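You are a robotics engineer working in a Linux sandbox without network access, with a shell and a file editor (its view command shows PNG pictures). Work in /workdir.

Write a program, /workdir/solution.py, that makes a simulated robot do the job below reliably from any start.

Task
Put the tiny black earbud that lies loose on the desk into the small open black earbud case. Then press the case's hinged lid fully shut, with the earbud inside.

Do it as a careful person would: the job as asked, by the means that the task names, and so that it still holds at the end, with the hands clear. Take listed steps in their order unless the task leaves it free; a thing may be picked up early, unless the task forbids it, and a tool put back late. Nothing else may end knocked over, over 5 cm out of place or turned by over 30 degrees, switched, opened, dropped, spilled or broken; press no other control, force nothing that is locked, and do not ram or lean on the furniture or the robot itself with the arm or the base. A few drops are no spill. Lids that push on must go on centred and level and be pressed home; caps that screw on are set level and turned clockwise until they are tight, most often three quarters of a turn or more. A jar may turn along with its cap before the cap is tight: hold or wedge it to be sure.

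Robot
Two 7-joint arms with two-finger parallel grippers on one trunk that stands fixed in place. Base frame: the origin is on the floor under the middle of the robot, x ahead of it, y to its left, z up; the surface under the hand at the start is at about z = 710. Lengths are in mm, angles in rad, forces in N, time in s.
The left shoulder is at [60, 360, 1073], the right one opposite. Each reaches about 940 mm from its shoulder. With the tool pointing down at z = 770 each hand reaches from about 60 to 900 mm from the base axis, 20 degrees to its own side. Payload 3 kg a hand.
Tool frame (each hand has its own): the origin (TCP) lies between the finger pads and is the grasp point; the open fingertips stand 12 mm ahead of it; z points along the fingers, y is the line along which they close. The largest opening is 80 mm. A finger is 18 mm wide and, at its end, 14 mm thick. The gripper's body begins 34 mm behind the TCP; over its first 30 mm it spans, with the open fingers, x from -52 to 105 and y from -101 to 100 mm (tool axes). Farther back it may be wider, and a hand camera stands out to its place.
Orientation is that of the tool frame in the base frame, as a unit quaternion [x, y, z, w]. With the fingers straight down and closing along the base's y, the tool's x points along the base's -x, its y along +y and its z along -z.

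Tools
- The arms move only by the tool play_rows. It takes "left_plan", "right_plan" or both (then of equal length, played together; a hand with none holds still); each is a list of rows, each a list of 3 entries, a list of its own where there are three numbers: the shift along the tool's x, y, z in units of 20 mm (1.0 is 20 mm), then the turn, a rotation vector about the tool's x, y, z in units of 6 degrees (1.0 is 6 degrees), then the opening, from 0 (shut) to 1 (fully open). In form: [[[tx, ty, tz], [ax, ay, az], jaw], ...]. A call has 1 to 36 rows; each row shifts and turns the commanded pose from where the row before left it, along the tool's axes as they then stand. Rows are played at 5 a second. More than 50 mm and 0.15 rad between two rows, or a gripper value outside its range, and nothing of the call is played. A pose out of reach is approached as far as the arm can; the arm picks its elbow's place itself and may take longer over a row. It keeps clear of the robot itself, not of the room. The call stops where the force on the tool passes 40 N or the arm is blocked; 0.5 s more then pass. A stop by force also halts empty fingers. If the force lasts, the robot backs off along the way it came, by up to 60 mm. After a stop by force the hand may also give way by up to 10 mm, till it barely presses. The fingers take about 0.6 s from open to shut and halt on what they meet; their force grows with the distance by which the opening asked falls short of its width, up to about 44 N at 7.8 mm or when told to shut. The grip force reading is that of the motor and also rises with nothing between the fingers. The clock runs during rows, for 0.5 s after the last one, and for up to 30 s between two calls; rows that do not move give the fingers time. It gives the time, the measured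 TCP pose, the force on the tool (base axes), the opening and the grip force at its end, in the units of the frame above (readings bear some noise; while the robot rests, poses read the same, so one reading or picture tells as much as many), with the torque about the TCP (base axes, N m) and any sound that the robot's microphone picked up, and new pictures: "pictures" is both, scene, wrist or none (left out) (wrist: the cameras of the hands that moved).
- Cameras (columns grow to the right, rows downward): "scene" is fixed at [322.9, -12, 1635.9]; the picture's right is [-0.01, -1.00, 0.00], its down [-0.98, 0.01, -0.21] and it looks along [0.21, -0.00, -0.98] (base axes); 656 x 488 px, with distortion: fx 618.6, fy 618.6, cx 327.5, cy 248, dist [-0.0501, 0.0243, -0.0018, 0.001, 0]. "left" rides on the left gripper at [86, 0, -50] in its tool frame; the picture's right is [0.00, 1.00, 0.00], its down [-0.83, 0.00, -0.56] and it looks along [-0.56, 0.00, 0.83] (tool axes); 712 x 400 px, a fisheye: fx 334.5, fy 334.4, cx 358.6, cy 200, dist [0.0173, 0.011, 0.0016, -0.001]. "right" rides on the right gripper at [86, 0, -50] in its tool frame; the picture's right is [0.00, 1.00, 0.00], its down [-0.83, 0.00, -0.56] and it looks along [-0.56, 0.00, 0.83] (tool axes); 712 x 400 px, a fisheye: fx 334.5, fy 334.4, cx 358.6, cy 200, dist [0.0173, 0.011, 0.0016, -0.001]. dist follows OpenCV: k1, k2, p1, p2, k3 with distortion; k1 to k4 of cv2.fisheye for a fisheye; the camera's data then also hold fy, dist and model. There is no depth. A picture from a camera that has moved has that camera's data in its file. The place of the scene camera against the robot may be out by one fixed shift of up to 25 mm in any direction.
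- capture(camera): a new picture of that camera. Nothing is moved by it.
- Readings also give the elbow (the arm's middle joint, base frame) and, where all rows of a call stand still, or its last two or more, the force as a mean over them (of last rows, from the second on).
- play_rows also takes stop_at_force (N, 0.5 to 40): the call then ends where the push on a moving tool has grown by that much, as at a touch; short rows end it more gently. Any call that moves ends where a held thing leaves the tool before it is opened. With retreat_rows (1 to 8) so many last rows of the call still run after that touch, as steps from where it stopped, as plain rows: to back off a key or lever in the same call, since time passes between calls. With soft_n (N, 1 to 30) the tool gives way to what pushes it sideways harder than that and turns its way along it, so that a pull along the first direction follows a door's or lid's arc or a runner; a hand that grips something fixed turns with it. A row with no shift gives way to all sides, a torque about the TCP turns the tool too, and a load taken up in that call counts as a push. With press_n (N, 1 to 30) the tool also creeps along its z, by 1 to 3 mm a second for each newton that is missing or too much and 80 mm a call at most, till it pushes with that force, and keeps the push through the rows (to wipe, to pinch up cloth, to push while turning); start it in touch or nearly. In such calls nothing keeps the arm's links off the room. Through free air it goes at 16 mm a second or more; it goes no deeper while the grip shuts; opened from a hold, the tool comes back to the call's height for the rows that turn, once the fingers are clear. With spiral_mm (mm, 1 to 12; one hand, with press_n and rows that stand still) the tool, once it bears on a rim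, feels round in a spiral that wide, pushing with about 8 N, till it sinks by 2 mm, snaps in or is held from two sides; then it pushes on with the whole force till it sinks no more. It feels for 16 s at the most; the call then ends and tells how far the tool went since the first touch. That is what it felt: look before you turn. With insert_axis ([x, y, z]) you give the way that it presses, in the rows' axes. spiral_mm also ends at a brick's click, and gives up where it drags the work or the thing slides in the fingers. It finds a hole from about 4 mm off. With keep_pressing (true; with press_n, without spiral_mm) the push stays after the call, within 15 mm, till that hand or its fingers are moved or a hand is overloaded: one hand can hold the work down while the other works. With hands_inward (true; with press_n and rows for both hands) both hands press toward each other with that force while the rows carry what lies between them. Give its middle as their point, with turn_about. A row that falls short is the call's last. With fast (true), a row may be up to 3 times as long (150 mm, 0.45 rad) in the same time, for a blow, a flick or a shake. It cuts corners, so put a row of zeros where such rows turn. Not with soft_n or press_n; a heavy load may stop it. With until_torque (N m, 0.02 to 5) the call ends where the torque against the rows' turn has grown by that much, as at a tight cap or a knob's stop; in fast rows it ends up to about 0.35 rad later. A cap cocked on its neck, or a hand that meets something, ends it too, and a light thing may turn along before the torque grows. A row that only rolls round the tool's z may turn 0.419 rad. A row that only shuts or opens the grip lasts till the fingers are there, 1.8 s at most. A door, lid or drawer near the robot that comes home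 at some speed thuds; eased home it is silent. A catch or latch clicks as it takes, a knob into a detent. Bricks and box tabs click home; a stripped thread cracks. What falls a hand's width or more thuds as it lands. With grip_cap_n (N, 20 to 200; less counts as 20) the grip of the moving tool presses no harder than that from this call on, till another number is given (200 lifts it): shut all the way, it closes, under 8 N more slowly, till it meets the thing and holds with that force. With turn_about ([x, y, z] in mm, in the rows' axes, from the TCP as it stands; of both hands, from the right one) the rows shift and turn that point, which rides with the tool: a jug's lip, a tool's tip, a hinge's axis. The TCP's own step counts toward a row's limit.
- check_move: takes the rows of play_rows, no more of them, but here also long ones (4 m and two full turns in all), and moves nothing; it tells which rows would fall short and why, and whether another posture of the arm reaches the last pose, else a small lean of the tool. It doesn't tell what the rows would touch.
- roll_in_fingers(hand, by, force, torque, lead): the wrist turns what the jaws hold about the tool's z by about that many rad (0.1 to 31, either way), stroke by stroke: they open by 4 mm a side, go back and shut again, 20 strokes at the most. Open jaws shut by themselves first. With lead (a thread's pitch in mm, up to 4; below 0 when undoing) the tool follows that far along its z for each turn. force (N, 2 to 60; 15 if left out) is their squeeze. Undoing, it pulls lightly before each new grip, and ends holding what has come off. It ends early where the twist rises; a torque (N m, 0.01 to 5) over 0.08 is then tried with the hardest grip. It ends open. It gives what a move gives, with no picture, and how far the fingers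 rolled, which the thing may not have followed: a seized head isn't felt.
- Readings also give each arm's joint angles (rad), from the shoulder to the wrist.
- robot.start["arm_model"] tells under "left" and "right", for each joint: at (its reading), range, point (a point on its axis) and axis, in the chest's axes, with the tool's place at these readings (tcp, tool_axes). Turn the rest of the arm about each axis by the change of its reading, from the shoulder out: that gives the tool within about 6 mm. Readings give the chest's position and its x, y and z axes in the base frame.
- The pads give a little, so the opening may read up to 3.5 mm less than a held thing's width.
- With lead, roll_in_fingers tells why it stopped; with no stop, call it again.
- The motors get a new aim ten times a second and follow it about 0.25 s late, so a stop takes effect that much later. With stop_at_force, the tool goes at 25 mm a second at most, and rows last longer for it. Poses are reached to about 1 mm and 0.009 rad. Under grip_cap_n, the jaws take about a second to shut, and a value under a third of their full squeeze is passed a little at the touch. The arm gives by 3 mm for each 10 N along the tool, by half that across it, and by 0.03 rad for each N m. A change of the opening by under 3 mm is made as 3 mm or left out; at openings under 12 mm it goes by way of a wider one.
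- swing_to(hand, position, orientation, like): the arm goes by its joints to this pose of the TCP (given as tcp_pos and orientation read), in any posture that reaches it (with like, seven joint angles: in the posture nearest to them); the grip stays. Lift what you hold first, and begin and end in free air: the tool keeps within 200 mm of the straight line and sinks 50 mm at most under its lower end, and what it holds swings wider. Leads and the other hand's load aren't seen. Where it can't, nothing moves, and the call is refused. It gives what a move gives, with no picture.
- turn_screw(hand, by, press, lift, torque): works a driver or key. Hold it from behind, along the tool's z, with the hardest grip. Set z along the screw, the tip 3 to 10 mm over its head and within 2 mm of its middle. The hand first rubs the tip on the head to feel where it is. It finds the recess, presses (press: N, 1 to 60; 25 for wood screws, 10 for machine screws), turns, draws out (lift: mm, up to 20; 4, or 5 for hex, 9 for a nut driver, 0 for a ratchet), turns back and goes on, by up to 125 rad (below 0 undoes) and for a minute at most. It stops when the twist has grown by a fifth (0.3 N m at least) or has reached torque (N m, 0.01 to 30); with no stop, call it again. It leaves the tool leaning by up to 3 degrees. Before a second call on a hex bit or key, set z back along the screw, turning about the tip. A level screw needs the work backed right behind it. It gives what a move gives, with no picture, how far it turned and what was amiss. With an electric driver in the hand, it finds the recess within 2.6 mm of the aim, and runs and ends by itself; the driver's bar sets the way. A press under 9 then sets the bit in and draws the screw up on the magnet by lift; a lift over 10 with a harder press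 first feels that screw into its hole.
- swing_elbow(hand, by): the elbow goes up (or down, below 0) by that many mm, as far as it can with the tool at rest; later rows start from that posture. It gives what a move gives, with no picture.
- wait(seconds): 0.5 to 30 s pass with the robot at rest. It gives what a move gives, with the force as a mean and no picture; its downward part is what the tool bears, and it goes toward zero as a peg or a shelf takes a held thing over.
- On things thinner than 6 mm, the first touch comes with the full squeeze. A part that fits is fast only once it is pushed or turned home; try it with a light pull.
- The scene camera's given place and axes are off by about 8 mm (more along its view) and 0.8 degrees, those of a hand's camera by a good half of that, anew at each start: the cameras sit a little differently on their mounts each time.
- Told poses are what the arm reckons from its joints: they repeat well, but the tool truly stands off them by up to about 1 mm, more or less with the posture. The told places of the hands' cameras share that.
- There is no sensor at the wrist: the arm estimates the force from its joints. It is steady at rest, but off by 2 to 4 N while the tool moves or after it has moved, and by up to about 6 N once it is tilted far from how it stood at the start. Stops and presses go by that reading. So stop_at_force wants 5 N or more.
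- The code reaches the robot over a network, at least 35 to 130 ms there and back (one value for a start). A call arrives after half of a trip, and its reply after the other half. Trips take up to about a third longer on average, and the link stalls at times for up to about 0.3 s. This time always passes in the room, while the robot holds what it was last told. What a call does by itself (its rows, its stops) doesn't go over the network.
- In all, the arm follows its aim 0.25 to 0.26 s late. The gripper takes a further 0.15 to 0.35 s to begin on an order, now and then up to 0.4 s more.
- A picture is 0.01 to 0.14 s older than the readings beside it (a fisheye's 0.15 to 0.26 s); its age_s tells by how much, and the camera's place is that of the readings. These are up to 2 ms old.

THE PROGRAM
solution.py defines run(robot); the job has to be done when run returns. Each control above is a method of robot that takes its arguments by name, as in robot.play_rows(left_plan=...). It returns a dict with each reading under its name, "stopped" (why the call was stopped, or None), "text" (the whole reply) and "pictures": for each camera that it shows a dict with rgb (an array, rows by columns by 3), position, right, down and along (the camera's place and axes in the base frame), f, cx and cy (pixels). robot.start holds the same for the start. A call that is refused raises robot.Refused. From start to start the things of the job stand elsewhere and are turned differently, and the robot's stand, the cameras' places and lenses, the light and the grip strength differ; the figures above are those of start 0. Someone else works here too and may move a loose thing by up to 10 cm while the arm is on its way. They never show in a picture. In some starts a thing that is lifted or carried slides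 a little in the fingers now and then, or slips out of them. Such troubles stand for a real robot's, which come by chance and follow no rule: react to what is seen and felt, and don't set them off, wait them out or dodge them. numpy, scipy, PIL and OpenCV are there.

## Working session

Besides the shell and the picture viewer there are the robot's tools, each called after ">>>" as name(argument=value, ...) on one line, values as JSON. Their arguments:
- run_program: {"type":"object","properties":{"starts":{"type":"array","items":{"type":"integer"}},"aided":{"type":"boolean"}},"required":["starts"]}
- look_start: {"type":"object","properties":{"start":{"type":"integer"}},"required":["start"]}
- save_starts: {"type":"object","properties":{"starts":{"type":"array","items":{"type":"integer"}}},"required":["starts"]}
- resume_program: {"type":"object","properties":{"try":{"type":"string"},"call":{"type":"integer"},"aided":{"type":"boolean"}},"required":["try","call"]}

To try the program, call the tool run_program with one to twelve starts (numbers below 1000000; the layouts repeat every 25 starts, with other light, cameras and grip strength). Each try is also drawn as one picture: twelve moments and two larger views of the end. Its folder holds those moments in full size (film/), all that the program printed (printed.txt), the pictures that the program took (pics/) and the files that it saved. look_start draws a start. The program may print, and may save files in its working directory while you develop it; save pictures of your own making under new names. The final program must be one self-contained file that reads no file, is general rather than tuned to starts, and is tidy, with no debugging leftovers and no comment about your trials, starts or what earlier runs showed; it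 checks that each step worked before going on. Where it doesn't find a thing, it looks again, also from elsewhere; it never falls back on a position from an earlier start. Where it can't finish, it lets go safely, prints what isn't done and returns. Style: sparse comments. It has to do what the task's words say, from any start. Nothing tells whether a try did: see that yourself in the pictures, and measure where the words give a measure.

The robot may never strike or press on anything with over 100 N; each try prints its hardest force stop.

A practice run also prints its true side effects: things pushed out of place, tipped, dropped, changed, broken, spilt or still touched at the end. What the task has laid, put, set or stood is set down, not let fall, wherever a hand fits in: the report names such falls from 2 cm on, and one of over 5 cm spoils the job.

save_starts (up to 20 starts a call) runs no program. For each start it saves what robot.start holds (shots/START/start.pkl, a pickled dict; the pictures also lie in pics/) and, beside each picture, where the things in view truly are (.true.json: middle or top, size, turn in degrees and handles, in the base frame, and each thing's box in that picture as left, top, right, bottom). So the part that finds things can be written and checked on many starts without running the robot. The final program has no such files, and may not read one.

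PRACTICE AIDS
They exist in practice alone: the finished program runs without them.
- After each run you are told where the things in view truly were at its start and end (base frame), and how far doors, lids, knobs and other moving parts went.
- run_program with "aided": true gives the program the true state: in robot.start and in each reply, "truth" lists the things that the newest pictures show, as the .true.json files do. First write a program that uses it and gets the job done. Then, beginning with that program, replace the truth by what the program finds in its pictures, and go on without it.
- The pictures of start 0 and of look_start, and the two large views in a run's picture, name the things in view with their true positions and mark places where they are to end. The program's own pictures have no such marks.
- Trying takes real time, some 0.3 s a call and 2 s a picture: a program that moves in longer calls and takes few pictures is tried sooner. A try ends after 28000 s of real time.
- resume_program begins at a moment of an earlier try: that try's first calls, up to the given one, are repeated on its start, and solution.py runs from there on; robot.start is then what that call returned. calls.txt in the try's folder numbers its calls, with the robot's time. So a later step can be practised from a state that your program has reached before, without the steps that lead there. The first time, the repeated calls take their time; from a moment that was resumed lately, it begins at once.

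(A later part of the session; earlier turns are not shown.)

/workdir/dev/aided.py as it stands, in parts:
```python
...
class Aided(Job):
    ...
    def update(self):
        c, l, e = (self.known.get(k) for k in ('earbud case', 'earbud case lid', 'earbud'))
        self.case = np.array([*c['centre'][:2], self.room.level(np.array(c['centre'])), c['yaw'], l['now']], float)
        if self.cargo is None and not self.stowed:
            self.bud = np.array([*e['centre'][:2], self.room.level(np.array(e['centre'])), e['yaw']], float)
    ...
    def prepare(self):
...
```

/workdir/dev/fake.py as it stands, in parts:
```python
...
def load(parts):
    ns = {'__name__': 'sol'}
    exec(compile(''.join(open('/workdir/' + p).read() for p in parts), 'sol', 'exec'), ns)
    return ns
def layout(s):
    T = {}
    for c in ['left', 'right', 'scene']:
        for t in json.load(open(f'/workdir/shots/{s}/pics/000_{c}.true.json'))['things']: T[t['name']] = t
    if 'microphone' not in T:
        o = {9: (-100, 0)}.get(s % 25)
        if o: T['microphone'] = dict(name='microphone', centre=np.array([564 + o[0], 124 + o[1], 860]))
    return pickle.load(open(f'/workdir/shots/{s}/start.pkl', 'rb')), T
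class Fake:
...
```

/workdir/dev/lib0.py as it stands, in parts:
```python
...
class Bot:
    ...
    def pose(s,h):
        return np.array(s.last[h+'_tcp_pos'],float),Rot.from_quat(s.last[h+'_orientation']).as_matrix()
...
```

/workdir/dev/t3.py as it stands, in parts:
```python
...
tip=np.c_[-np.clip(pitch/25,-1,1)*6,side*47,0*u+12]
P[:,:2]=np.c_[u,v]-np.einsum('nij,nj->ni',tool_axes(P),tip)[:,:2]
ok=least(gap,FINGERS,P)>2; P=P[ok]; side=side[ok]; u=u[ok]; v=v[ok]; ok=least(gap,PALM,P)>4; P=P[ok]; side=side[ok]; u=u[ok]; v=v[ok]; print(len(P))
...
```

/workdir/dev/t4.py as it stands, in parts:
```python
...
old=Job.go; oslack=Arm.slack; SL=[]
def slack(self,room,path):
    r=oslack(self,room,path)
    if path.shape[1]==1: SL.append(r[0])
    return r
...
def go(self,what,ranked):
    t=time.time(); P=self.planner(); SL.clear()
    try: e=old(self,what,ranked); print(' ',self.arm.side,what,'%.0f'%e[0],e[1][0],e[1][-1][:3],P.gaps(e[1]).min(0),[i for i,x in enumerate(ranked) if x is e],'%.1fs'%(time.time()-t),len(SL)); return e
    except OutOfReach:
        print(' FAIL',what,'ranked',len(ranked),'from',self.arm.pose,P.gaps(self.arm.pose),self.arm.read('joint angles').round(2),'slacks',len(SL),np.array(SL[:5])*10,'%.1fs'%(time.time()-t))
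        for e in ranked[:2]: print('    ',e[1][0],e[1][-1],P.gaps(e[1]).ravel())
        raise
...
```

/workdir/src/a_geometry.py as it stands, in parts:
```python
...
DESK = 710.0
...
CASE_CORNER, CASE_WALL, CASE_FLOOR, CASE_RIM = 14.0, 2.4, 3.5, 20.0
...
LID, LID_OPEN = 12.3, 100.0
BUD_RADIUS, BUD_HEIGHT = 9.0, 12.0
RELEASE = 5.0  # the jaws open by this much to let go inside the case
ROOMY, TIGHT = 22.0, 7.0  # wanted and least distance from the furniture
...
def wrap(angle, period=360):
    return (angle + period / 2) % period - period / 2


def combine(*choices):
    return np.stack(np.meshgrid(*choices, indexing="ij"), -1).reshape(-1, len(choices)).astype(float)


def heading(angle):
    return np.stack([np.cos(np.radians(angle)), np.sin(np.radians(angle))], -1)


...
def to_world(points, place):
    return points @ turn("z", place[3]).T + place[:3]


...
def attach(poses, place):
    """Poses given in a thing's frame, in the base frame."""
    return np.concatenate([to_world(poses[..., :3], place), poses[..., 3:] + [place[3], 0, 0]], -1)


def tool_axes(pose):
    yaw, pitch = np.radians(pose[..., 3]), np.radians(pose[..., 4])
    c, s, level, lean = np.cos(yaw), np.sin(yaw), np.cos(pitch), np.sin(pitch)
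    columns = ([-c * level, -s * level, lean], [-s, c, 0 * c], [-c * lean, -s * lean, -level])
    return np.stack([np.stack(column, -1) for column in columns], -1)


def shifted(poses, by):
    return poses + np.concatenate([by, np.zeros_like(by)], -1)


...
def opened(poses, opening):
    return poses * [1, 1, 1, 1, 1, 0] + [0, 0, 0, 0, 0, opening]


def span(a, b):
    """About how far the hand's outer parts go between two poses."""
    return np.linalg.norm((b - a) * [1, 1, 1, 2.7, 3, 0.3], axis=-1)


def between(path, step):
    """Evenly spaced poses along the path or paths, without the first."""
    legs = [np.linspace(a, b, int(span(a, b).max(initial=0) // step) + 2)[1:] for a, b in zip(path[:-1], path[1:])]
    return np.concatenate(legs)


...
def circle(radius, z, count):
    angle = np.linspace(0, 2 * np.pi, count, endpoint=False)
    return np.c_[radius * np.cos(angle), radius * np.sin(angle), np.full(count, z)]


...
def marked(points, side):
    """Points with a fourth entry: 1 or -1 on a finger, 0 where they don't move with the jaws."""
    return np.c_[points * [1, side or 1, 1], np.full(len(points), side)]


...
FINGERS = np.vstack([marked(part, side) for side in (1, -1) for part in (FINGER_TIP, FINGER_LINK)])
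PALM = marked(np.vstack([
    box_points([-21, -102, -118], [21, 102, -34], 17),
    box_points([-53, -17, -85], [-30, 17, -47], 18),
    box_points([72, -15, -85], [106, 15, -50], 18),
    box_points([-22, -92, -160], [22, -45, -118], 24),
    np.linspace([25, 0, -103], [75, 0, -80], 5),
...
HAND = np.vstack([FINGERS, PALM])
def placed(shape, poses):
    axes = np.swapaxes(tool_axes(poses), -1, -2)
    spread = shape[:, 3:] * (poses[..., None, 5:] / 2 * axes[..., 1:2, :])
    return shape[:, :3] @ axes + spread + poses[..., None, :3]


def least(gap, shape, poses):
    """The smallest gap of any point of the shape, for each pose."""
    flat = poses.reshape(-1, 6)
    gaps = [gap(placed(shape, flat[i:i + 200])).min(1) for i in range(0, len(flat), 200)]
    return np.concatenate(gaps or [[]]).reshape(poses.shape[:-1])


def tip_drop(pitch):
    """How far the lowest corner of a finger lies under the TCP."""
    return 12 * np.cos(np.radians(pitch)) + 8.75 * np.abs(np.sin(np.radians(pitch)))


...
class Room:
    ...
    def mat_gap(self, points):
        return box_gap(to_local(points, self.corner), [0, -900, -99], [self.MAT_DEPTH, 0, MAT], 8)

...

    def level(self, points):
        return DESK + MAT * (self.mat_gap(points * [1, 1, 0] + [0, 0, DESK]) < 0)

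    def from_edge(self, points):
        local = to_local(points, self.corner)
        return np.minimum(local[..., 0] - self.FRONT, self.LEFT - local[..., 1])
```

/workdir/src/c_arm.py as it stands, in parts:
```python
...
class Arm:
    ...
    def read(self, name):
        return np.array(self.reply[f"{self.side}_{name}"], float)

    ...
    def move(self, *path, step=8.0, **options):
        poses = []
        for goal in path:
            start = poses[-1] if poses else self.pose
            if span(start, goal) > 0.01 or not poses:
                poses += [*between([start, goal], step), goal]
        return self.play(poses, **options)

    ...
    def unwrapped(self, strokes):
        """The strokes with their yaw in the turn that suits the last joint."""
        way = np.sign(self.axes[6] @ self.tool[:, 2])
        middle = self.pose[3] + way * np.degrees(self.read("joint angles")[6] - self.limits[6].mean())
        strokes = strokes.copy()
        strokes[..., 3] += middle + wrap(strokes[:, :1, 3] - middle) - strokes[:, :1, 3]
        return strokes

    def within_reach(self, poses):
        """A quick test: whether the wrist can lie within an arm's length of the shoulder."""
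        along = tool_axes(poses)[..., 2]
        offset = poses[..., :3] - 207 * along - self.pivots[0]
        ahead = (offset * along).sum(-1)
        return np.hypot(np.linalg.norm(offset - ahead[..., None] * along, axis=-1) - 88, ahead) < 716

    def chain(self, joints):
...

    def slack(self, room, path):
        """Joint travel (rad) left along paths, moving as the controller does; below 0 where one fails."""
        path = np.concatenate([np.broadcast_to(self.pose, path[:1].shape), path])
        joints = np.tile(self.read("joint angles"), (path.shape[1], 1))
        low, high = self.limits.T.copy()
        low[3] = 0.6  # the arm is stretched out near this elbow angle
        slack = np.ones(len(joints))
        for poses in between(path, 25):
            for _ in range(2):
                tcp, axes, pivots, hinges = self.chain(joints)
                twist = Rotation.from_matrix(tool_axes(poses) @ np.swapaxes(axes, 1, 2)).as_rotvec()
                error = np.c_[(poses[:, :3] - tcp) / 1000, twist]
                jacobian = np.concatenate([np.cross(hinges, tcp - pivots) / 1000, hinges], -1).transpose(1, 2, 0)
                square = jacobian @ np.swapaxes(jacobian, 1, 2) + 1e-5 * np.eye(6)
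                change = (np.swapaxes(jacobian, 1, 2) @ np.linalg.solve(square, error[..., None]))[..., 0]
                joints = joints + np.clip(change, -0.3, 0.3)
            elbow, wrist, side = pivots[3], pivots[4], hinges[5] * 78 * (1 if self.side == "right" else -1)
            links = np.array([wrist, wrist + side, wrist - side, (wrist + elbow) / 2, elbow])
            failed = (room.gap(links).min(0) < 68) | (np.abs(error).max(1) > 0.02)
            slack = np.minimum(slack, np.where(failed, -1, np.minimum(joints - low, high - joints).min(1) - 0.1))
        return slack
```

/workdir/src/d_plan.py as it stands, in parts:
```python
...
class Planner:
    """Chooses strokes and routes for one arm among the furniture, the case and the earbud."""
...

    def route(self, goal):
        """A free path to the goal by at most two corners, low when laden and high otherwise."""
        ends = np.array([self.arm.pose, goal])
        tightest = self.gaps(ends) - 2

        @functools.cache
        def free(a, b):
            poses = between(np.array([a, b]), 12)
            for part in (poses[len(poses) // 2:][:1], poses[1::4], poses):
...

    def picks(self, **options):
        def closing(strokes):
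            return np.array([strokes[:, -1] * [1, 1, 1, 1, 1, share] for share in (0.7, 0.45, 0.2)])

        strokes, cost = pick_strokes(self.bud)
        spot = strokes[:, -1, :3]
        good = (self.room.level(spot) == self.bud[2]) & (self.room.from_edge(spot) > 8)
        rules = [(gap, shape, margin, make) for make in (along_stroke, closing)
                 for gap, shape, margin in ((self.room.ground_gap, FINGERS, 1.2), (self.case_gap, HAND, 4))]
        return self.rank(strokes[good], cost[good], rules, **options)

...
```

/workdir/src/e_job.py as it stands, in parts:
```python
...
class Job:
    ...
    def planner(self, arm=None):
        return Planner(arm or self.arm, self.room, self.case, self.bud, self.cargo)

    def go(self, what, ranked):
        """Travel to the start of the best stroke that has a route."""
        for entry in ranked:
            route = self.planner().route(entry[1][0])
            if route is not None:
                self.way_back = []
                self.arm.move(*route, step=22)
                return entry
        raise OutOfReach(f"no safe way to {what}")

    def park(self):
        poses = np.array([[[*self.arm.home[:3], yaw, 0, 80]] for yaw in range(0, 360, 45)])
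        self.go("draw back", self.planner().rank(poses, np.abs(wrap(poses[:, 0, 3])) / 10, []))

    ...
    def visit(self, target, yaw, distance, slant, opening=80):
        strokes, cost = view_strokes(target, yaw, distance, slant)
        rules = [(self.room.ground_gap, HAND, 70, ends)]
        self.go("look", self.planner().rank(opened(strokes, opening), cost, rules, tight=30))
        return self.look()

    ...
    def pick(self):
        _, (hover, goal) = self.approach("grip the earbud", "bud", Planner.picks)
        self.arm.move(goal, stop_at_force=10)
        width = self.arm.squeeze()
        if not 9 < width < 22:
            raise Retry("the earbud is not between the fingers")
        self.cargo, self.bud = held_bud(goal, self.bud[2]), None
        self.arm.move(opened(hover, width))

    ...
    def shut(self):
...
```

```bash
cd /workdir; python - <<'E'
s=open('/workdir/src/d_plan.py').read()
a=s.index('    def route'); b=s.index('    def picks')
s=s[:a]+'''    def toll(self, a, b, samples, limits):
        """What straight legs cost: more where they are tight, high when laden or low when not."""
        poses = np.linspace(a, b, samples)
        gaps, height = self.gaps(poses), poses[..., 2] - DESK
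        rate = 1 + ((np.maximum(self.MARGINS - gaps, 0) / [3.5, 3]) ** 2).sum(-1)
        rate += np.maximum(95 - height, 0) / 40 if self.cargo is None else np.maximum(height - 50, 0) / 8
        return np.where((gaps < limits).any((0, -1)), np.inf, rate.mean(0) * span(a, b))

    def route(self, goal):
        """The cheapest free path to the goal with at most two corners, or None."""
        start = self.arm.pose
        if span(start, goal) < 12:
            return goal[None]
        limits = np.minimum(self.gaps(np.array([start, goal])).min(0) - 1, [TIGHT + 2, 5])
        first, last = shifted(start, self.VIAS), shifted(goal, self.VIAS)
        outer = self.toll(start, first, 10, limits)[:, None] + self.toll(last, goal, 10, limits)
        outer[1:] += 40
        outer[:, 1:] += 40
        bound = outer + span(first[:, None], last)
        pairs = np.argsort(bound, axis=None)[:3000]
        found = []
        for i, j in (np.unravel_index(batch, bound.shape) for batch in np.array_split(pairs, 50)):
            if np.isinf(bound[i[0], j[0]]) or len(found) > 5 and bound[i[0], j[0]] * 1.3 > found[0][0]:
                break
            cost = outer[i, j] + self.toll(first[i], last[j], 9, limits)
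            found = sorted(found + [entry for entry in zip(cost, i, j) if entry[0] < np.inf])
        for _, i, j in found[:40]:
            path = np.array([start, first[i], last[j], goal])
            if (self.gaps(between(path, 8)) > limits).all() and self.arm.slack(self.room, path[1:, None])[0] > 0:
                return path[1:]
        return None

'''+s[b:]
open('/workdir/src/d_plan.py','w').write(s)
E
cat > dev/t5.py <<'E'
from fake import *
import cProfile,pstats
np.set_printoptions(suppress=True, precision=1, linewidth=160)
S = load(['src/a_geometry.py', 'src/c_arm.py', 'src/d_plan.py', 'src/e_job.py', 'dev/aided.py']); globals().update({k:v for k,v in S.items() if k[0]!='_' and k!='run'})
st,T=layout(0); r=Fake(S,st,T); job=Aided(r); job.prepare()
Arm.slack=lambda self,room,path:np.ones(path.shape[1])
yaws=[(0,135,270),(60,180,315)][int(sys.argv[1])]
def best(f):
    R=f(tight=5,count=1); return least(job.room.gap,HAND,R[0][1]).min() if R else 0
for yaw in yaws:
    print('yaw',yaw)
    for x in (690,650,610,570,530,490,465):
        row=[]
        for y in (130,100,70,40,10,-20):
            P=Planner(job.arm,job.room,np.array([x,y,710,yaw,100.]),None); row.append('%2d/%-2d'%(min(best(P.inserts),30),min(best(P.shuts),30)))
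        print(x,' '.join(row),flush=True)
E
cd dev; time (python t5.py 0 > /tmp/o1 2>&1 &  python t5.py 1 >/tmp/o2 2>&1; wait); paste /tmp/o1 /tmp/o2
```

```text
yaw 0	yaw 60
690 14/0  16/6   8/5   0/11  0/16  7/25	690 19/0  23/0  20/0   9/9   0/20  6/25
650  0/0   0/0  10/0  12/9  12/17 21/26	650 14/0  19/0   0/0  20/0  22/22 23/25
610  0/0   0/0   8/0   8/6  24/17 16/21	610 10/0   5/0   5/0  19/14 20/20 30/23
570  0/0   0/0   0/0  16/0  20/14 28/22	570  0/0   0/0   5/0  13/19 24/26 30/25
530  0/0   0/0   0/8  15/9  21/24 28/24	530  0/0   0/10  0/19  5/22 27/22 22/22
490  0/15 14/26  9/22 24/22 27/23 30/22	490  0/22  9/21  5/22 11/23 27/25 21/30
465  5/20 18/22 25/23 23/27 29/25 30/22	465 12/22 20/25 23/26 24/23 22/29 22/30
yaw 135	yaw 180
690  0/0   0/7   0/11  0/17  5/18  6/22	690 12/6  18/8   8/17 10/21  0/22  0/22
650  0/0   0/0   0/21  5/21  9/30 12/25	650  0/0   0/0   0/11 13/27  0/19  0/26
610  0/0   0/0   0/16  0/25  0/22 19/30	610  0/0   0/0   0/6   8/25 24/28 21/30
570  0/0   0/0   0/11  0/22 14/25 26/22	570  0/0   0/0   0/5   0/22 17/26 27/25
530  0/5   0/10  0/10  0/25 18/23 27/28	530  0/0   0/8   0/15  0/24 18/22 27/26
490  0/19  8/20  7/22 15/28 28/25 22/22	490  0/19  0/22  0/23 11/23 27/23 23/24
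465  5/23 24/22 23/23 25/24 20/26 30/26	465  7/22 13/24 18/21 23/23 25/30 30/30
yaw 270	yaw 315
690 20/0  20/6   9/5  10/0  14/0  15/0 	690  0/8   0/9   0/12  5/13 14/11 23/0 
650 14/0  20/0  22/0  11/5  22/8  29/20	650  0/0   0/0   0/6   0/13 18/14 23/25
610  0/0   0/0  11/0   6/18 23/26 27/28	610  0/0   0/0   6/6  19/21 22/22 23/27
570  0/0   0/0   0/8   0/20 20/23 20/30	570  0/0   0/0   0/0   6/14 23/26 26/21
530  0/0   6/0   6/5   7/21 20/27 20/27	530  0/0   0/0   0/0  15/0  20/21 28/27
490 15/0  21/0  23/10 26/24 28/27 28/26	490 19/0  21/9  23/15 25/15 28/23 30/23
465 19/8  24/15 21/23 24/21 30/28 30/29	465 24/7  26/17 25/23 25/24 30/25 30/24
real	1m27.608s
user	2m46.884s
sys	0m2.588s
```

```bash
cd /workdir; cat > src/d_plan.py <<'E'

# ---------------------------------------------------------------- strokes: a few poses that do one thing, with a cost

def corners(strokes):
    return np.swapaxes(strokes, 0, 1)


def steps(strokes, step=7):
    """The poses along the strokes, last first."""
    return np.concatenate([between(corners(strokes), step)[::-1], strokes[None, :, 0]])


def keeps(poses, *rules):
    """Which strokes, given as their poses step by step, obey every rule (gap, shape, margin)."""
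    clear = np.ones(poses.shape[1], bool)
    for step in poses:
        for gap, shape, margin in rules:
            clear[clear] = least(gap, shape, step[clear]) > margin
    return clear


def open_case_gap(points):
    return case_gap(points, np.array([0, 0, 0, 0, LID_OPEN]))


def dipping(goal, rise, slant=1):
    """Strokes that come down to the goal, along the fingers or (slant 0) upright."""
    down = tool_axes(goal)[..., 2]
    down[:, :2] *= np.reshape(slant, (-1, 1))
    return np.stack([shifted(goal, down * (rise / down[:, 2])[:, None]), goal], 1)


def tip_over(spot, height, yaw, pitch, side):
    """Poses with a fingertip's lowest part at that spot; side 0 is both fingers, shut."""
    poses = np.c_[np.zeros((len(yaw), 2)), height + tip_drop(pitch), yaw, pitch, 80 * np.abs(side)]
    tip = np.c_[np.clip(-pitch / 4, -6, 6), 47 * side, np.full(len(yaw), 12)]
    poses[:, :2] = spot - np.einsum("nij,nj->ni", tool_axes(poses), tip)[:, :2]
    return poses


def pick_strokes(bud):
    """Grips from all sides. Off centre, one finger sweeps the earbud to the other."""
    grips = np.array([(46, 0), (64, 16), (64, -16), (80, 22), (80, -22), (80, 27), (80, -27)])
    hovers = np.array([(0, 30, 0), (25, 25, 4), (-25, 25, 4), (40, 12, 9), (-40, 12, 9)])
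    yaw, pitch, grip, hover = combine(range(0, 360, 6), (-50, -40, -30, -25, -18, -10, 0, 10, 20, 28, 35, 41, 46),
                                      range(len(grips)), range(len(hovers))).T
    (opening, aside), (back, up, penalty) = grips[grip.astype(int)].T, hovers[hover.astype(int)].T
    goal = np.c_[bud[:2] + heading(yaw - 90) * aside[:, None], bud[2] + 1.5 + tip_drop(pitch), yaw, pitch, opening]
    cost = penalty + (pitch / 12) ** 2 + (aside / 7) ** 2 + (wrap(yaw - bud[3], 90) / 16) ** 2
    cost += np.abs(wrap(yaw - bud[3], 180)) / 45
    return np.stack([shifted(goal, np.c_[heading(yaw) * back[:, None], up]), goal], 1), cost


def held_bud(pitch):
    """The earbud's points in the tool frame after a grip at that pitch."""
    points = np.vstack([circle(BUD_RADIUS - inset, z, 8) for z, inset in ((0, 2), (3, 0.5), (BUD_HEIGHT - 3, 0.5))])
    return marked((points - [0, 0, 1.5 + tip_drop(pitch)]) @ tool_axes(np.array([0, 0, 0, 0, pitch])), 0)


@functools.cache
def insert_strokes(grip_pitch, width):
    """In the case's frame, each as deep as it can go: jaws that close along its length fit in."""
    cargo, found, costs = held_bud(grip_pitch), [], []
    left = combine(range(0, 360, 10), range(-42, 43, 6), (0, -12, 12))
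    for fall, across in combine((1, 5, 10, 14, 17.5), (0, -2, 2)):
        yaw, pitch, along = left.T
        goal = np.c_[np.zeros((len(left), 3)), yaw, pitch, np.full(len(left), width)]
        points = placed(cargo, goal)
        goal[:, :2] = np.c_[along, 0 * along + across] - points[..., :2].mean(1)
        goal[:, 2] = CASE_FLOOR + fall + np.maximum(tip_drop(pitch) + 1.5, -points[..., 2].min(1))
        strokes = dipping(goal, CASE_RIM + 11 - CASE_FLOOR - fall)
        fit = keeps(steps(strokes), (open_case_gap, FINGERS, 2), (open_case_gap, cargo, 0.8), (open_case_gap, PALM, 4))
        fit[fit] = keeps(steps(opened(strokes[fit], width + RELEASE)), (open_case_gap, FINGERS, 0.7))
        found.append(strokes[fit])
        costs.append(((pitch / 10) ** 2 + np.abs(along) / 3 + abs(across) + 1.3 * fall)[fit])
        left = left[~fit]
    return np.concatenate(found), np.concatenate(costs)


@functools.cache
def shut_strokes():
    """In the case's frame: a fingertip sweeps the lid over from behind and comes down on it."""
    yaw, pitch, side, along, behind = combine(range(0, 360, 15), range(-40, 41, 8), (0, 1, -1), (0, -14, 14), (54, 66)).T
    strokes = np.stack([tip_over(np.c_[along, across], height, yaw, pitch, side) for across, height in (
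        (behind, 44), (0 * yaw - 5, 44), (0 * yaw - 5, CASE_RIM + LID))], 1)
    x, _, z = np.einsum("ni,nij->jn", [0, 0, CASE_RIM] - strokes[:, 0, :3], tool_axes(strokes[:, 0]))
    fit = 86 - x < (50 + z) * np.where(side, 1.3, 1)  # the camera sees the case from the start
    fit[fit] = keeps(strokes[None, fit, 0], (open_case_gap, FINGERS, 4))
    fit[fit] = keeps(steps(strokes[fit], 20), (open_case_gap, PALM, 4))
    cost = (pitch / 10) ** 2 + (wrap(yaw, 90) / 25) ** 2 + behind / 10 + 6 * np.abs(side) + np.abs(along) / 3
    return strokes[fit], cost[fit]


@functools.cache
def hook_strokes(along):
    """In the case's frame: one finger dips into it, that far from its middle."""
    found, costs = [], []
    left = combine(range(0, 360, 10), range(-48, 49, 6), (1, -1), (0, 1))
    for depth, inward, across in combine((9, 6), (0, 4), (0, -4, 4)):
        yaw, pitch, side, slant = left.T
        goal = tip_over(np.array([along - np.sign(along) * inward, across]), CASE_RIM - depth, yaw, pitch, side)
        strokes = dipping(goal, depth + 7, slant)
        fit = keeps(steps(strokes), (open_case_gap, FINGERS, 2.2))
        fit[fit] = keeps(corners(strokes[fit]), (open_case_gap, PALM, 6))
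        found.append(strokes[fit])
        costs.append(((pitch / 12) ** 2 + inward / 2 + abs(across) / 2 + 9 - depth)[fit])
        left = left[~fit]
    return np.concatenate(found), np.concatenate(costs)


def view_strokes(target, yaw, distance, slant):
    """Poses from which the hand's camera has the target in the middle of its picture."""
    swing, tilt, scale = combine(range(-60, 61, 15), range(-25, 16, 5), (0.85, 1, 1.15)).T
    poses = np.c_[np.zeros((len(swing), 3)), yaw + swing, 34 - slant + tilt, np.zeros(len(swing))]
    sight = [86, 0, -50] + np.outer(scale * distance, [-0.56, 0, 0.83])
    poses[:, :3] = target - np.einsum("nij,nj->ni", tool_axes(poses), sight)
    return poses[:, None], np.abs(swing) + np.abs(tilt) + 100 * np.abs(scale - 1)


def trailed(case, along, pulls, count=12):
    """The places that the case passes while a finger inside draws it along; it swings in behind the finger."""
    places, step = [np.tile(case, (len(pulls), 1))], pulls * (1 - 6 / np.linalg.norm(pulls, axis=1, keepdims=True)) / count
    for _ in range(count):
        place = places[-1].copy()
        lever = along * heading(place[:, 3])
        place[:, 3] += np.degrees(lever[:, 0] * step[:, 1] - lever[:, 1] * step[:, 0]) / (along ** 2 + 25 ** 2)
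        place[:, :2] += lever + step - along * heading(place[:, 3])
        places.append(place)
    return np.array(places)


# ---------------------------------------------------------------- planning

class Planner:
    """Chooses strokes and routes for one arm among the furniture, the case and the earbud."""

    MARGINS = np.array([ROOMY, 11.0])
    VIAS = np.vstack([circle(radius, z, count) for radius, count in ((0, 1), (45, 8), (90, 12), (140, 12), (210, 12))
                      for z in (0, 15, 50, 130, 240)])

    def __init__(self, arm, room, case, bud, grip=None):
        self.arm, self.room, self.case, self.bud, self.grip = arm, room, case, bud, grip
        self.shape = HAND if grip is None else np.vstack([HAND, held_bud(grip[0])])

    def case_gap(self, points):
        return np.full(points.shape[:-1], 99.0) if self.case is None else case_gap(points, self.case)

    def bud_gap(self, points):
        return np.full(points.shape[:-1], 99.0) if self.bud is None else bud_gap(points, self.bud)

    def gaps(self, poses):
        """For each pose, its distance from the furniture and from all else."""
        points = placed(self.shape, poses)
        low = points[..., 2] < DESK + 75
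        others = np.full(low.shape, 99.0)
        others[low] = np.min([gap(points[low]) for gap in (self.room.ground_gap, self.case_gap, self.bud_gap)], 0)
        return np.stack([self.room.gap(points).min(-1), others.min(-1)], -1)

    def rank(self, strokes, cost, fits=None, tight=TIGHT, count=6):
        """The best few strokes that are safe and within reach, as (cost, stroke)."""
        strokes = self.arm.unwrapped(strokes)
        travel = span(self.arm.pose, strokes[:, 0])
        cost = cost + 0.01 * travel + 2 * (travel > 12)
        order = np.argsort(cost)
        order = order[self.arm.within_reach(strokes[order]).all(1)]
        best = []
        for batch in np.array_split(order, len(order) // 400 + 1):
            if not len(batch) or len(best) >= count and best[-1][0] < cost[batch[0]]:
                break
            batch = batch[keeps(corners(strokes[batch]), (self.room.gap, PALM[::6], tight),
                                (self.room.gap, self.shape, tight), (self.room.ground_gap, PALM, 6))]
            if len(batch) and fits:
                batch = batch[fits(strokes[batch])]
            if len(batch):
                room = least(self.room.gap, self.shape, steps(strokes[batch], 14)).min(0)
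                slack = self.arm.slack(self.room, corners(strokes[batch]), jump=True)
                total = cost[batch] + 2 * np.maximum(ROOMY - room, 0) + 30 * np.maximum(0.2 - slack, 0)
                good = (room > tight) & (slack > 0)
                best = sorted(best + list(zip(total[good], batch[good])))[:count]
        return [(total, strokes[number]) for total, number in best]

    def toll(self, a, b, samples, limits):
        """What straight legs cost: more where they are tight, high when laden or low when not."""
        poses = np.linspace(a, b, samples)
        gaps, height = self.gaps(poses), poses[..., 2] - DESK
        rate = 1 + ((np.maximum(self.MARGINS - gaps, 0) / [3.5, 3]) ** 2).sum(-1)
        rate += np.maximum(95 - height, 0) / 40 if self.grip is None else np.maximum(height - 50, 0) / 8
        return np.where((gaps < limits).any((0, -1)), np.inf, rate.mean(0) * span(a, b))

    def route(self, stroke):
        """The cheapest free path to the stroke's start with at most two corners, or None."""
        start, goal = self.arm.pose, stroke[0]
        if span(start, goal) < 12:
            return goal[None]
        limits = np.minimum(self.gaps(np.array([start, goal])).min(0) - 1, [TIGHT + 2, 5])
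        first, last = shifted(start, self.VIAS), shifted(goal, self.VIAS)
        outer = self.toll(start, first, 10, limits)[:, None] + self.toll(last, goal, 10, limits)
        outer[1:] += 40
        outer[:, 1:] += 40
        bound = outer + span(first[:, None], last)
        found = []
        for batch in np.array_split(np.argsort(bound, axis=None)[:6000], 100):
            i, j = np.unravel_index(batch, bound.shape)
            if np.isinf(bound[i[0], j[0]]) or len(found) > 10 and bound[i[0], j[0]] * 1.5 > found[0][0]:
                break
            cost = outer[i, j] + self.toll(first[i], last[j], 9, limits)
            found = sorted(found + [entry for entry in zip(cost, i, j) if entry[0] < np.inf])
        paths = np.array([[start, first[i], last[j], *stroke] for _, i, j in found[:200]])
        for path in paths[self.arm.slack(self.room, corners(paths)) > 0] if found else []:
            if (self.gaps(between(path[:4], 8)) > limits).all():
                return path[1:4]
        return None

    def picks(self):
        def fits(strokes):
            closing = [strokes[:, -1] * [1, 1, 1, 1, 1, share] for share in (0.7, 0.45, 0.2)]
            return keeps(np.concatenate([closing, steps(strokes, 12)]),
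                         (self.room.ground_gap, FINGERS, 1.2), (self.case_gap, HAND, 4))

        strokes, cost = pick_strokes(self.bud)
        spot = strokes[:, -1, :3]
        good = (self.room.level(spot) == self.bud[2]) & (self.room.from_edge(spot) > 8)
        return self.rank(strokes[good], cost[good], fits)

    def inserts(self, **options):
        strokes, cost = insert_strokes(*self.grip or (0, 17))
        return self.rank(attach(strokes, self.case), cost, **options)

    def shuts(self, **options):
        strokes, cost = shut_strokes()
        return self.rank(attach(strokes, self.case), cost, **options)

    def workable(self, tight):
        """Whether what is left to do can be done with the case where it stands."""
        jobs = (self.shuts,) if self.bud is None and self.grip is None else (self.inserts, self.shuts)
        return all(job(tight=tight, count=1) for job in jobs)

    def pulls(self, worker):
        """Strokes that draw the case to where the worker's hand can get at it, or at least toward there.

        Each comes as (cost, stroke, the case's place after it).
        """
        length, direction = combine(range(30, 211, 15), range(0, 360, 12)).T
        pulls = heading(direction) * length[:, None]
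        tracks = {along: trailed(self.case, along, pulls) for along in (-16, 16)}
        goals, found = [], []
        for along, track in tracks.items():
            sky = np.array([self.room.sky(place) for place in track[-1]])
            tried = []
            for i in np.flatnonzero(self.passable(track) & (sky > 45)):
                if len(tried) < 5 and all(np.linalg.norm(pulls[i] - pulls[j]) > 25 for j in tried):
                    if Planner(worker, self.room, track[-1, i], self.bud).workable(17):
                        tried.append(i)
                        found += self.hooks(along, pulls[i], track[:, i], length[i] / 8)
        if not found or min(entry[0] for entry in found) > 50:
            bay = self.room.bay()
            remote = lambda places: np.linalg.norm(places[..., None, :2] - bay, axis=-1).min(-1)
            for along, track in tracks.items():
                left = remote(track[-1])
                useful = np.flatnonzero(self.passable(track) & (left < remote(self.case) - 15) & (length < 100))
                tried = []
                for i in useful[np.argsort((left + length / 2)[useful])]:
                    if len(tried) < 8 and all(np.linalg.norm(pulls[i] - pulls[j]) > 22 for j in tried):
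                        tried.append(i)
                        found += self.hooks(along, pulls[i], track[:, i], 30 + (left[i] + length[i]) / 8)
        return sorted(found, key=lambda entry: entry[0])[:8]

    def passable(self, track):
        """Which of the case's tracks stay away from the desk's and the mat's edges and from other things."""
        turned = np.concatenate([heading(track[..., 3]), 0 * track[..., :1]], -1)
        tips = track[..., :3] + np.multiply.outer([-16, 16], turned)
        clear = True
        for gap, margin in ((self.room.from_edge, 28), (self.room.from_mat_edge, 28), (self.bud_gap, 42), (self.room.gap, 35)):
            gaps = gap(tips).min(0)
            clear &= (gaps > np.minimum(margin, gaps[0] - 1)).all(0)
        return clear

    def hooks(self, along, pull, track, extra):
        def fits(strokes):
            clear = keeps(steps(strokes, 15), (self.room.ground_gap, FINGERS, 3), (self.bud_gap, HAND, 4))
            for share, place in zip(np.linspace(0, 1, len(track))[2::2], track[2::2]):
                poses = strokes[None, clear, 1] + share * np.r_[pull, 0, 0, 0, 0]
                lid = functools.partial(lid_gap, case=place)
                clear[clear] = keeps(poses, (lid, PALM, 5), (lid, FINGERS, 0))
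            return clear

        strokes, cost = hook_strokes(along)
        strokes = attach(strokes, self.case)
        strokes = np.concatenate([strokes, shifted(strokes[:, ::-1], np.r_[pull, 0])], 1)
        cost = cost + extra + abs(track[-1, 3] - track[0, 3]) / 8
        return [(*entry, track[-1]) for entry in self.rank(strokes, cost, fits, count=2)]

E
python - <<'E'
s=open('/workdir/src/a_geometry.py').read()
s=s.replace('''    def level(self''','''    def bay(self):
        """Points of the bare desk with plenty of room above them."""
        points = to_world(combine(range(40, 180, 10), range(45, 200, 10), [0]), self.corner)
        return points[[self.sky(point) > 62 for point in points], :2]

    def from_mat_edge(self, points):
        return np.abs(self.mat_gap(points * [1, 1, 0] + [0, 0, DESK - 200]))

    def level(self''').replace("[0, -900, -99], [self.MAT_DEPTH","[0, -900, -400], [self.MAT_DEPTH")
open('/workdir/src/a_geometry.py','w').write(s)
s=open('/workdir/src/c_arm.py').read()
s=s.replace('''    def slack(self, room, path):
        """Joint travel (rad) left along paths, moving as the controller does; below 0 where one fails."""
''','''    def slack(self, room, path, jump=False):
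        """Joint travel (rad) left along paths, moving as the controller does; below 0 where one fails.

        With jump, the way to a path's first pose doesn't count.
        """
''').replace('''        for poses in between(path, 25):
''','''        lead = len(between(path[:2], 25)) - 1 if jump else 0
        for number, poses in enumerate(between(path, 25)):
''').replace('''            slack = np.minimum(slack, np.where(failed, -1, np.minimum(joints - low, high - joints).min(1) - 0.1))
''','''            if number >= lead:
                slack = np.minimum(slack, np.where(failed, -1, np.minimum(joints - low, high - joints).min(1) - 0.1))
''')
open('/workdir/src/c_arm.py','w').write(s)
s=open('/workdir/src/e_job.py').read()
s=s.replace("route(entry[1][0])","route(entry[1])").replace("self.cargo, self.bud = held_bud(goal, self.bud[2]), None","self.cargo, self.bud = (goal[4], round(width)), None").replace("self.cargo","self.grip").replace("/ 10, []))","/ 10))")
s=s.replace('''        rules = [(self.room.ground_gap, HAND, 70, ends)]
        self.go("look", self.planner().rank(opened(strokes, opening), cost, rules, tight=30))''','''        high = keeps(corners(strokes), (self.room.ground_gap, HAND, 70))
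        self.go("look", self.planner().rank(opened(strokes[high], opening), cost[high], tight=30))''')
open('/workdir/src/e_job.py','w').write(s)
s=open('/workdir/dev/aided.py').read().replace("self.cargo","self.grip"); open('/workdir/dev/aided.py','w').write(s)
s=open('/workdir/dev/t4.py').read().replace("def slack(self,room,path):","def slack(self,room,path,jump=False):").replace("oslack(self,room,path)","oslack(self,room,path,jump)").replace("if path.shape[1]==1: SL.append(r[0])","if not jump: SL.append(r.max())"); open('/workdir/dev/t4.py','w').write(s)
E
(python dev/fake.py -q $(seq 0 12) > /tmp/o1 2>&1 &  python dev/fake.py -q $(seq 13 24) >/tmp/o2 2>&1; wait); cat /tmp/o1 /tmp/o2
```

```text
Traceback (most recent call last):
  File "/workdir/dev/fake.py", line 56, in <module>
    try: job.run()
         ~~~~~~~^^
  File "sol", line 777, in run
  File "sol", line 820, in prepare
  File "sol", line 825, in ready
  File "sol", line 717, in visit
  File "sol", line 555, in rank
  File "sol", line 390, in steps
  File "sol", line 96, in between
ValueError: need at least one array to concatenate
Traceback (most recent call last):
  File "/workdir/dev/fake.py", line 56, in <module>
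    try: job.run()
         ~~~~~~~^^
  File "sol", line 777, in run
  File "sol", line 820, in prepare
  File "sol", line 825, in ready
  File "sol", line 717, in visit
  File "sol", line 555, in rank
  File "sol", line 390, in steps
  File "sol", line 96, in between
ValueError: need at least one array to concatenate
```

```bash
cd /workdir; sed -i 's/    return np.concatenate(legs)/    return np.concatenate([path[:0], *legs])/' src/a_geometry.py; sed -i 's/between(\[start, goal\], step)/between(np.array([start, goal]), step)/' src/c_arm.py; export OMP_NUM_THREADS=1 OPENBLAS_NUM_THREADS=1; (python dev/fake.py -q $(seq 0 12) > /tmp/o1 2>&1 &  python dev/fake.py -q $(seq 13 24) >/tmp/o2 2>&1; wait); cat /tmp/o1 /tmp/o2
```

```text
0 ok room 23.2 joint 0.15 rows 225 arms r fall 11 carry z 755 case moved [0. 0.] 0 t 8
1 ok room 18.0 joint 0.18 rows 289 arms r fall 17 carry z 772 case moved [-38.  -74.1] -15 t 23
2 ok room 17.4 joint 0.15 rows 381 arms rl fall 22 carry z 757 case moved [0. 0.] 0 t 15
3 ok room 16.2 joint 0.22 rows 228 arms r fall 22 carry z 757 case moved [0. 0.] 0 t 7
4 ok room 12.5 joint 0.22 rows 214 arms r fall 19 carry z 772 case moved [0. 0.] 0 t 8
5 neither hand can draw the case out room 114.1 joint 0.34 rows 65 arms r fall -4 carry z 0 case moved [0. 0.] 0 t 3
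6 ok room 19.5 joint 0.29 rows 209 arms r fall 4 carry z 757 case moved [0. 0.] 0 t 6
7 neither hand can grip the earbud room 77.1 joint 0.35 rows 63 arms r fall -4 carry z 0 case moved [0. 0.] 0 t 4
8 ok room 18.9 joint 0.29 rows 265 arms r fall 20 carry z 757 case moved [ 16.7 -78.6] -34 t 16
9 ok room 14.0 joint 0.20 rows 220 arms r fall 14 carry z 771 case moved [0. 0.] 0 t 10
10 ok room 16.1 joint 0.20 rows 211 arms r fall 3 carry z 756 case moved [0. 0.] 0 t 7
11 ok room 20.2 joint 0.25 rows 283 arms r fall 4 carry z 757 case moved [-44.2 -96.5] 56 t 17
12 ok room 20.8 joint 0.30 rows 205 arms r fall 10 carry z 754 case moved [0. 0.] 0 t 8
13 ok room 21.2 joint 0.33 rows 223 arms r fall 2 carry z 757 case moved [0. 0.] 0 t 10
14 ok room 12.2 joint 0.15 rows 283 arms r fall 18 carry z 768 case moved [-35.4 -18.4] -54 t 33
15 ok room 18.9 joint 0.19 rows 205 arms r fall 16 carry z 808 case moved [0. 0.] 0 t 14
16 ok room 17.6 joint 0.30 rows 299 arms r fall 3 carry z 757 case moved [-48.  -86.5] -6 t 19
17 ok room 16.0 joint 0.10 rows 245 arms r fall 17 carry z 773 case moved [0. 0.] 0 t 10
18 ok room 19.9 joint 0.27 rows 288 arms r fall 4 carry z 757 case moved [  2.8 -77.3] 89 t 19
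19 ok room 14.6 joint 0.17 rows 235 arms r fall 16 carry z 758 case moved [0. 0.] 0 t 6
20 ok room 19.9 joint 0.32 rows 259 arms r fall 3 carry z 757 case moved [ 39.9 -81.4] 99 t 19
21 neither hand can draw the case out room 29.7 joint 0.34 rows 62 arms r fall -4 carry z 0 case moved [0. 0.] 0 t 13
22 ok room 18.6 joint 0.24 rows 267 arms r fall 2 carry z 757 case moved [-11.6 -51.2] -18 t 24
23 no safe way to grip the earbud room 94.4 joint 0.36 rows 59 arms r fall -4 carry z 0 case moved [0. 0.] 0 t 9
24 ok room 23.9 joint 0.26 rows 198 arms r fall 2 carry z 757 case moved [0. 0.] 0 t 7
```

```bash
cd /workdir; python - <<'E'
s=open('/workdir/src/c_arm.py').read()
s=s.replace('''            elbow, wrist, side = pivots[3], pivots[4], hinges[5] * 78 * (1 if self.side == "right" else -1)
            links = np.array([wrist, wrist + side, wrist - side, (wrist + elbow) / 2, elbow])
''','''            elbow, wrist, offset = pivots[3], pivots[4], hinges[5] * 78
            links = np.array([wrist, wrist + offset, wrist + offset + 0.25 * (elbow - wrist), (wrist + elbow) / 2, elbow])
''')
open('/workdir/src/c_arm.py','w').write(s)
E
cat > dev/t6.py <<'E'
from fake import *
np.set_printoptions(suppress=True, precision=1, linewidth=200)
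S = load(['src/a_geometry.py', 'src/c_arm.py', 'src/d_plan.py', 'src/e_job.py', 'dev/aided.py']); globals().update({k:v for k,v in S.items() if k[0]!='_' and k!='run'})
def why(arm,room,stroke):
    path=np.concatenate([arm.pose[None],stroke])[:,None]; q=arm.read('joint angles')[None]
    for poses in between(path,15):
        for _ in range(3):
            tcp,ax,P,A=arm.chain(q); J=np.concatenate([np.cross(A,tcp-P)/1000,A],-1)[:,0].T
            e=np.r_[(poses[0,:3]-tcp[0])/1000,Rotation.from_matrix(tool_axes(poses[0])@ax[0].T).as_rotvec()]; q=q+np.clip(J.T@np.linalg.solve(J@J.T+1e-5*np.eye(6),e),-.3,.3)
    return (q[0]*10).round()/10,'%.3f'%abs(e).max(),room.gap(np.array([P[4,0],P[4,0]+78*A[5,0]]))
for s,kind in [(7,'pick'),(23,'pick'),(5,'pick'),(5,'ins'),(5,'shut'),(21,'ins'),(21,'shut'),(21,'hook')]:
    st,T=layout(s); r=Fake(S,st,T); job=Aided(r); job.prepare()
    for arm in job.arms:
        P=job.planner(arm)
        if kind=='pick': strokes=pick_strokes(job.bud)[0]
        else: strokes=attach({'ins':lambda:insert_strokes(0,17)[0],'shut':lambda:shut_strokes()[0],'hook':lambda:np.concatenate([hook_strokes(16)[0],hook_strokes(-16)[0]])}[kind](),job.case)
        strokes=arm.unwrapped(strokes); strokes=strokes[arm.within_reach(strokes).all(1)]
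        strokes=strokes[keeps(corners(strokes),(job.room.gap,PALM[::6],0),(job.room.ground_gap,PALM,6))]
        g=least(job.room.gap,HAND,strokes).min(1) if len(strokes) else np.zeros(0); o=np.argsort(-g)[:400]; print(s,kind,arm.side,len(strokes))
        if not len(o): continue
        sl=arm.slack(job.room,corners(strokes[o]),jump=True)
        for i,x in list(zip(o,sl))[:2]+list(zip(o[sl>0],sl[sl>0]))[:2]: print('   %.1f %.2f'%(g[i],x),strokes[i,-1],*why(arm,job.room,strokes[i]))
E
cd dev; python t6.py
```

```text
7 pick right 1123
   22.5 -1.00 [685.8 141.9 724.8 174.   10.   80. ] [ 0.5  1.4  0.4  0.8 -0.7  0.9 -2.1] 0.000 [78.3 34.7]
   21.0 -1.00 [683.  137.  724.8 180.   10.   80. ] [ 0.5  1.3  0.4  0.9 -0.7  0.9 -2.2] 0.000 [81.5 36.8]
   5.0 0.43 [659.6 101.5 724.8 -60.   10.   80. ] [ 0.6  1.2 -0.   1.1  0.2  0.8  1.5] 0.000 [108.4  73.7]
   3.6 0.36 [658.3 104.  724.8 -66.   10.   80. ] [ 0.6  1.2 -0.   1.2  0.3  0.8  1.6] 0.000 [104.4  71. ]
7 pick left 2413
   22.5 -1.00 [ 685.8  141.9  724.8 -186.    10.    80. ] [ 0.2  0.9  0.1  1.8 -0.3  0.3 -2.7] 0.000 [21.1 18.3]
   21.0 -1.00 [ 683.   137.   724.8 -180.    10.    80. ] [ 0.3  0.9  0.1  1.8 -0.3  0.3 -2.5] 0.000 [23.8 23.7]
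23 pick right 311
   11.2 0.42 [599.8 117.9 726.3 126.  -30.   80. ] [ 0.2  1.2  0.6  1.3 -0.1  0.8 -1.7] 0.000 [85.5 78.2]
   11.1 0.41 [603.8 120.9 726.3 126.  -30.   80. ] [ 0.2  1.2  0.6  1.3 -0.1  0.8 -1.7] 0.000 [84.8 77.7]
   11.2 0.42 [599.8 117.9 726.3 126.  -30.   80. ] [ 0.2  1.2  0.6  1.3 -0.1  0.8 -1.7] 0.000 [85.5 78.2]
   11.1 0.41 [603.8 120.9 726.3 126.  -30.   80. ] [ 0.2  1.2  0.6  1.3 -0.1  0.8 -1.7] 0.000 [84.8 77.7]
23 pick left 389
   11.2 -1.03 [599.8 117.9 726.3 126.  -30.   80. ] [ 0.2  1.   0.4  1.5 -0.5  1.2  3. ] 0.000 [77.3 88.8]
   11.1 -1.02 [603.8 120.9 726.3 126.  -30.   80. ] [ 0.2  1.   0.3  1.5 -0.5  1.2  3. ] 0.000 [77.7 90.1]
   11.1 0.20 [ 595.5  128.4  726.3 -210.   -30.    80. ] [ 0.6  1.  -0.2  1.5  0.2  1.2 -3.3] 0.000 [74.8 69.8]
   9.8 0.21 [ 593.   124.1  726.3 -210.   -30.    80. ] [ 0.6  1.  -0.2  1.5  0.2  1.2 -3.3] 0.000 [75.4 69. ]
5 pick right 131
   16.4 0.09 [822.   40.  726.3   0.  -40.   80. ] [ 0.7  1.5 -0.5  0.8  0.   0.3  0.8] 0.000 [194.4 220.3]
   16.4 0.10 [822.   40.  726.3   0.  -40.   80. ] [ 0.8  1.5 -0.5  0.8  0.1  0.3  0.8] 0.000 [194.7 218.8]
   16.4 0.09 [822.   40.  726.3   0.  -40.   80. ] [ 0.7  1.5 -0.5  0.8  0.   0.3  0.8] 0.000 [194.4 220.3]
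   16.4 0.10 [822.   40.  726.3   0.  -40.   80. ] [ 0.8  1.5 -0.5  0.8  0.1  0.3  0.8] 0.000 [194.7 218.8]
5 pick left 1041
   16.4 0.27 [811.   42.3 726.3 -24.  -40.   80. ] [ 0.4  1.3  0.   1.3 -0.1 -0.1  0.1] 0.000 [151.   97.1]
   16.4 0.32 [811.   42.3 726.3 -24.  -40.   80. ] [ 0.4  1.3  0.   1.3 -0.1 -0.1  0.1] 0.000 [150.3  95.9]
   16.4 0.27 [811.   42.3 726.3 -24.  -40.   80. ] [ 0.4  1.3  0.   1.3 -0.1 -0.1  0.1] 0.000 [151.   97.1]
   16.4 0.32 [811.   42.3 726.3 -24.  -40.   80. ] [ 0.4  1.3  0.   1.3 -0.1 -0.1  0.1] 0.000 [150.3  95.9]
5 ins right 0
5 ins left 0
5 shut right 324
   65.0 0.08 [807.7 -21.  757.1  91.  -40.   80. ] [ 0.   1.5  0.7  0.8 -0.   0.9 -1.5] 0.000 [198.4 216.9]
   65.0 0.08 [807.7 -21.  757.1  91.  -40.   80. ] [ 0.   1.5  0.7  0.8 -0.   0.9 -1.5] 0.000 [198.5 216.8]
   65.0 0.08 [807.7 -21.  757.1  91.  -40.   80. ] [ 0.   1.5  0.7  0.8 -0.   0.9 -1.5] 0.000 [198.4 216.9]
   65.0 0.08 [807.7 -21.  757.1  91.  -40.   80. ] [ 0.   1.5  0.7  0.8 -0.   0.9 -1.5] 0.000 [198.5 216.8]
5 shut left 103
   17.3 0.06 [827.8  21.6 757.1  31.  -40.   80. ] [ 0.5  1.4  0.1  0.8 -1.   0.8  1.6] 0.000 [162.9 141.8]
   17.3 0.07 [827.8  21.6 757.1  31.  -40.   80. ] [ 0.5  1.4  0.1  0.8 -1.   0.8  1.6] 0.000 [163.1 141.9]
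   17.3 0.06 [827.8  21.6 757.1  31.  -40.   80. ] [ 0.5  1.4  0.1  0.8 -1.   0.8  1.6] 0.000 [162.9 141.8]
   17.3 0.07 [827.8  21.6 757.1  31.  -40.   80. ] [ 0.5  1.4  0.1  0.8 -1.   0.8  1.6] 0.000 [163.1 141.9]
21 ins right 14
   1.4 0.63 [479.8 116.8 747.   45.   24.   17. ] [ 0.7  1.   0.3  1.4 -0.2  1.2  0.2] 0.000 [121.7  85.7]
   0.3 0.70 [480.6 117.6 746.6  45.   18.   17. ] [ 0.6  0.9  0.2  1.5 -0.2  1.1  0.2] 0.000 [118.4  83.7]
   1.4 0.63 [479.8 116.8 747.   45.   24.   17. ] [ 0.7  1.   0.3  1.4 -0.2  1.2  0.2] 0.000 [121.7  85.7]
   0.3 0.70 [480.6 117.6 746.6  45.   18.   17. ] [ 0.6  0.9  0.2  1.5 -0.2  1.1  0.2] 0.000 [118.4  83.7]
21 ins left 14
   1.4 -1.00 [479.8 116.8 747.   45.   24.   17. ] [0.2 0.6 0.3 2.3 0.5 0.5 0.7] 0.000 [78.6 37.3]
   0.3 -1.00 [480.6 117.6 746.6  45.   18.   17. ] [0.2 0.5 0.3 2.3 0.4 0.4 0.9] 0.000 [74.9 38.6]
21 shut right 361
   18.8 -0.46 [530.5 102.9 756.2 -90.  -16.   80. ] [ 1.   0.9 -0.2  1.5 -0.   0.9  2.4] 0.000 [123.3  68.2]
   18.6 0.59 [507.  144.2 754.3 150.    0.   80. ] [ 0.5  0.9  0.4  1.6 -0.5  0.7 -1.5] 0.000 [104.3  81.5]
   18.6 0.59 [507.  144.2 754.3 150.    0.   80. ] [ 0.5  0.9  0.4  1.6 -0.5  0.7 -1.5] 0.000 [104.3  81.5]
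   18.5 0.45 [496.6 154.3 756.2 150.  -16.   80. ] [ 0.4  1.   0.5  1.6 -0.2  0.8 -1.7] 0.000 [ 90.5 106.7]
21 shut left 391
   18.8 -1.00 [530.5 102.9 756.2 -90.  -16.   80. ] [ 0.3  0.6  0.2  2.3  0.7  0.2 -1.7] 0.000 [79.6 33.5]
   18.6 -1.00 [ 507.   144.2  754.3 -210.     0.    80. ] [ 0.5  0.5 -0.   2.4  0.   0.3 -3.2] 0.000 [67.2 56.9]
   18.5 0.11 [ 496.6  154.3  756.2 -210.   -16.    80. ] [ 0.7  0.6 -0.2  2.2  0.2  0.7 -3.3] 0.000 [105.7  79.3]
   18.0 0.12 [ 496.6  154.3  756.2 -210.   -16.    80. ] [ 0.7  0.6 -0.2  2.2  0.2  0.7 -3.3] 0.000 [105.6  79.4]
21 hook right 198
   28.3 0.50 [531.4 129.1 736.8 -45.    6.   80. ] [0.7 0.9 0.1 1.6 0.1 0.6 1.5] 0.000 [82.9 77.7]
   28.1 0.50 [531.4 129.1 736.8 -45.    6.   80. ] [0.7 0.9 0.1 1.6 0.1 0.6 1.5] 0.000 [82.9 77.7]
   28.3 0.50 [531.4 129.1 736.8 -45.    6.   80. ] [0.7 0.9 0.1 1.6 0.1 0.6 1.5] 0.000 [82.9 77.7]
   28.1 0.50 [531.4 129.1 736.8 -45.    6.   80. ] [0.7 0.9 0.1 1.6 0.1 0.6 1.5] 0.000 [82.9 77.7]
21 hook left 198
   28.3 -1.00 [531.4 129.1 736.8 -45.    6.   80. ] [ 0.4  0.6  0.1  2.2 -0.2  0.5 -0.2] 0.000 [84.7 53.5]
   28.1 -1.00 [531.4 129.1 736.8 -45.    6.   80. ] [ 0.4  0.6  0.1  2.2 -0.2  0.5 -0.2] 0.000 [84.7 53.5]
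   13.3 0.82 [528.4 126.4 734.6 -45.   12.   80. ] [ 0.4  0.6  0.1  2.1 -0.2  0.6 -0.1] 0.000 [103.7  71.3]
   13.1 0.83 [528.4 126.4 734.6 -45.   12.   80. ] [ 0.4  0.6  0.1  2.1 -0.2  0.6 -0.1] 0.000 [103.7  71.3]
```

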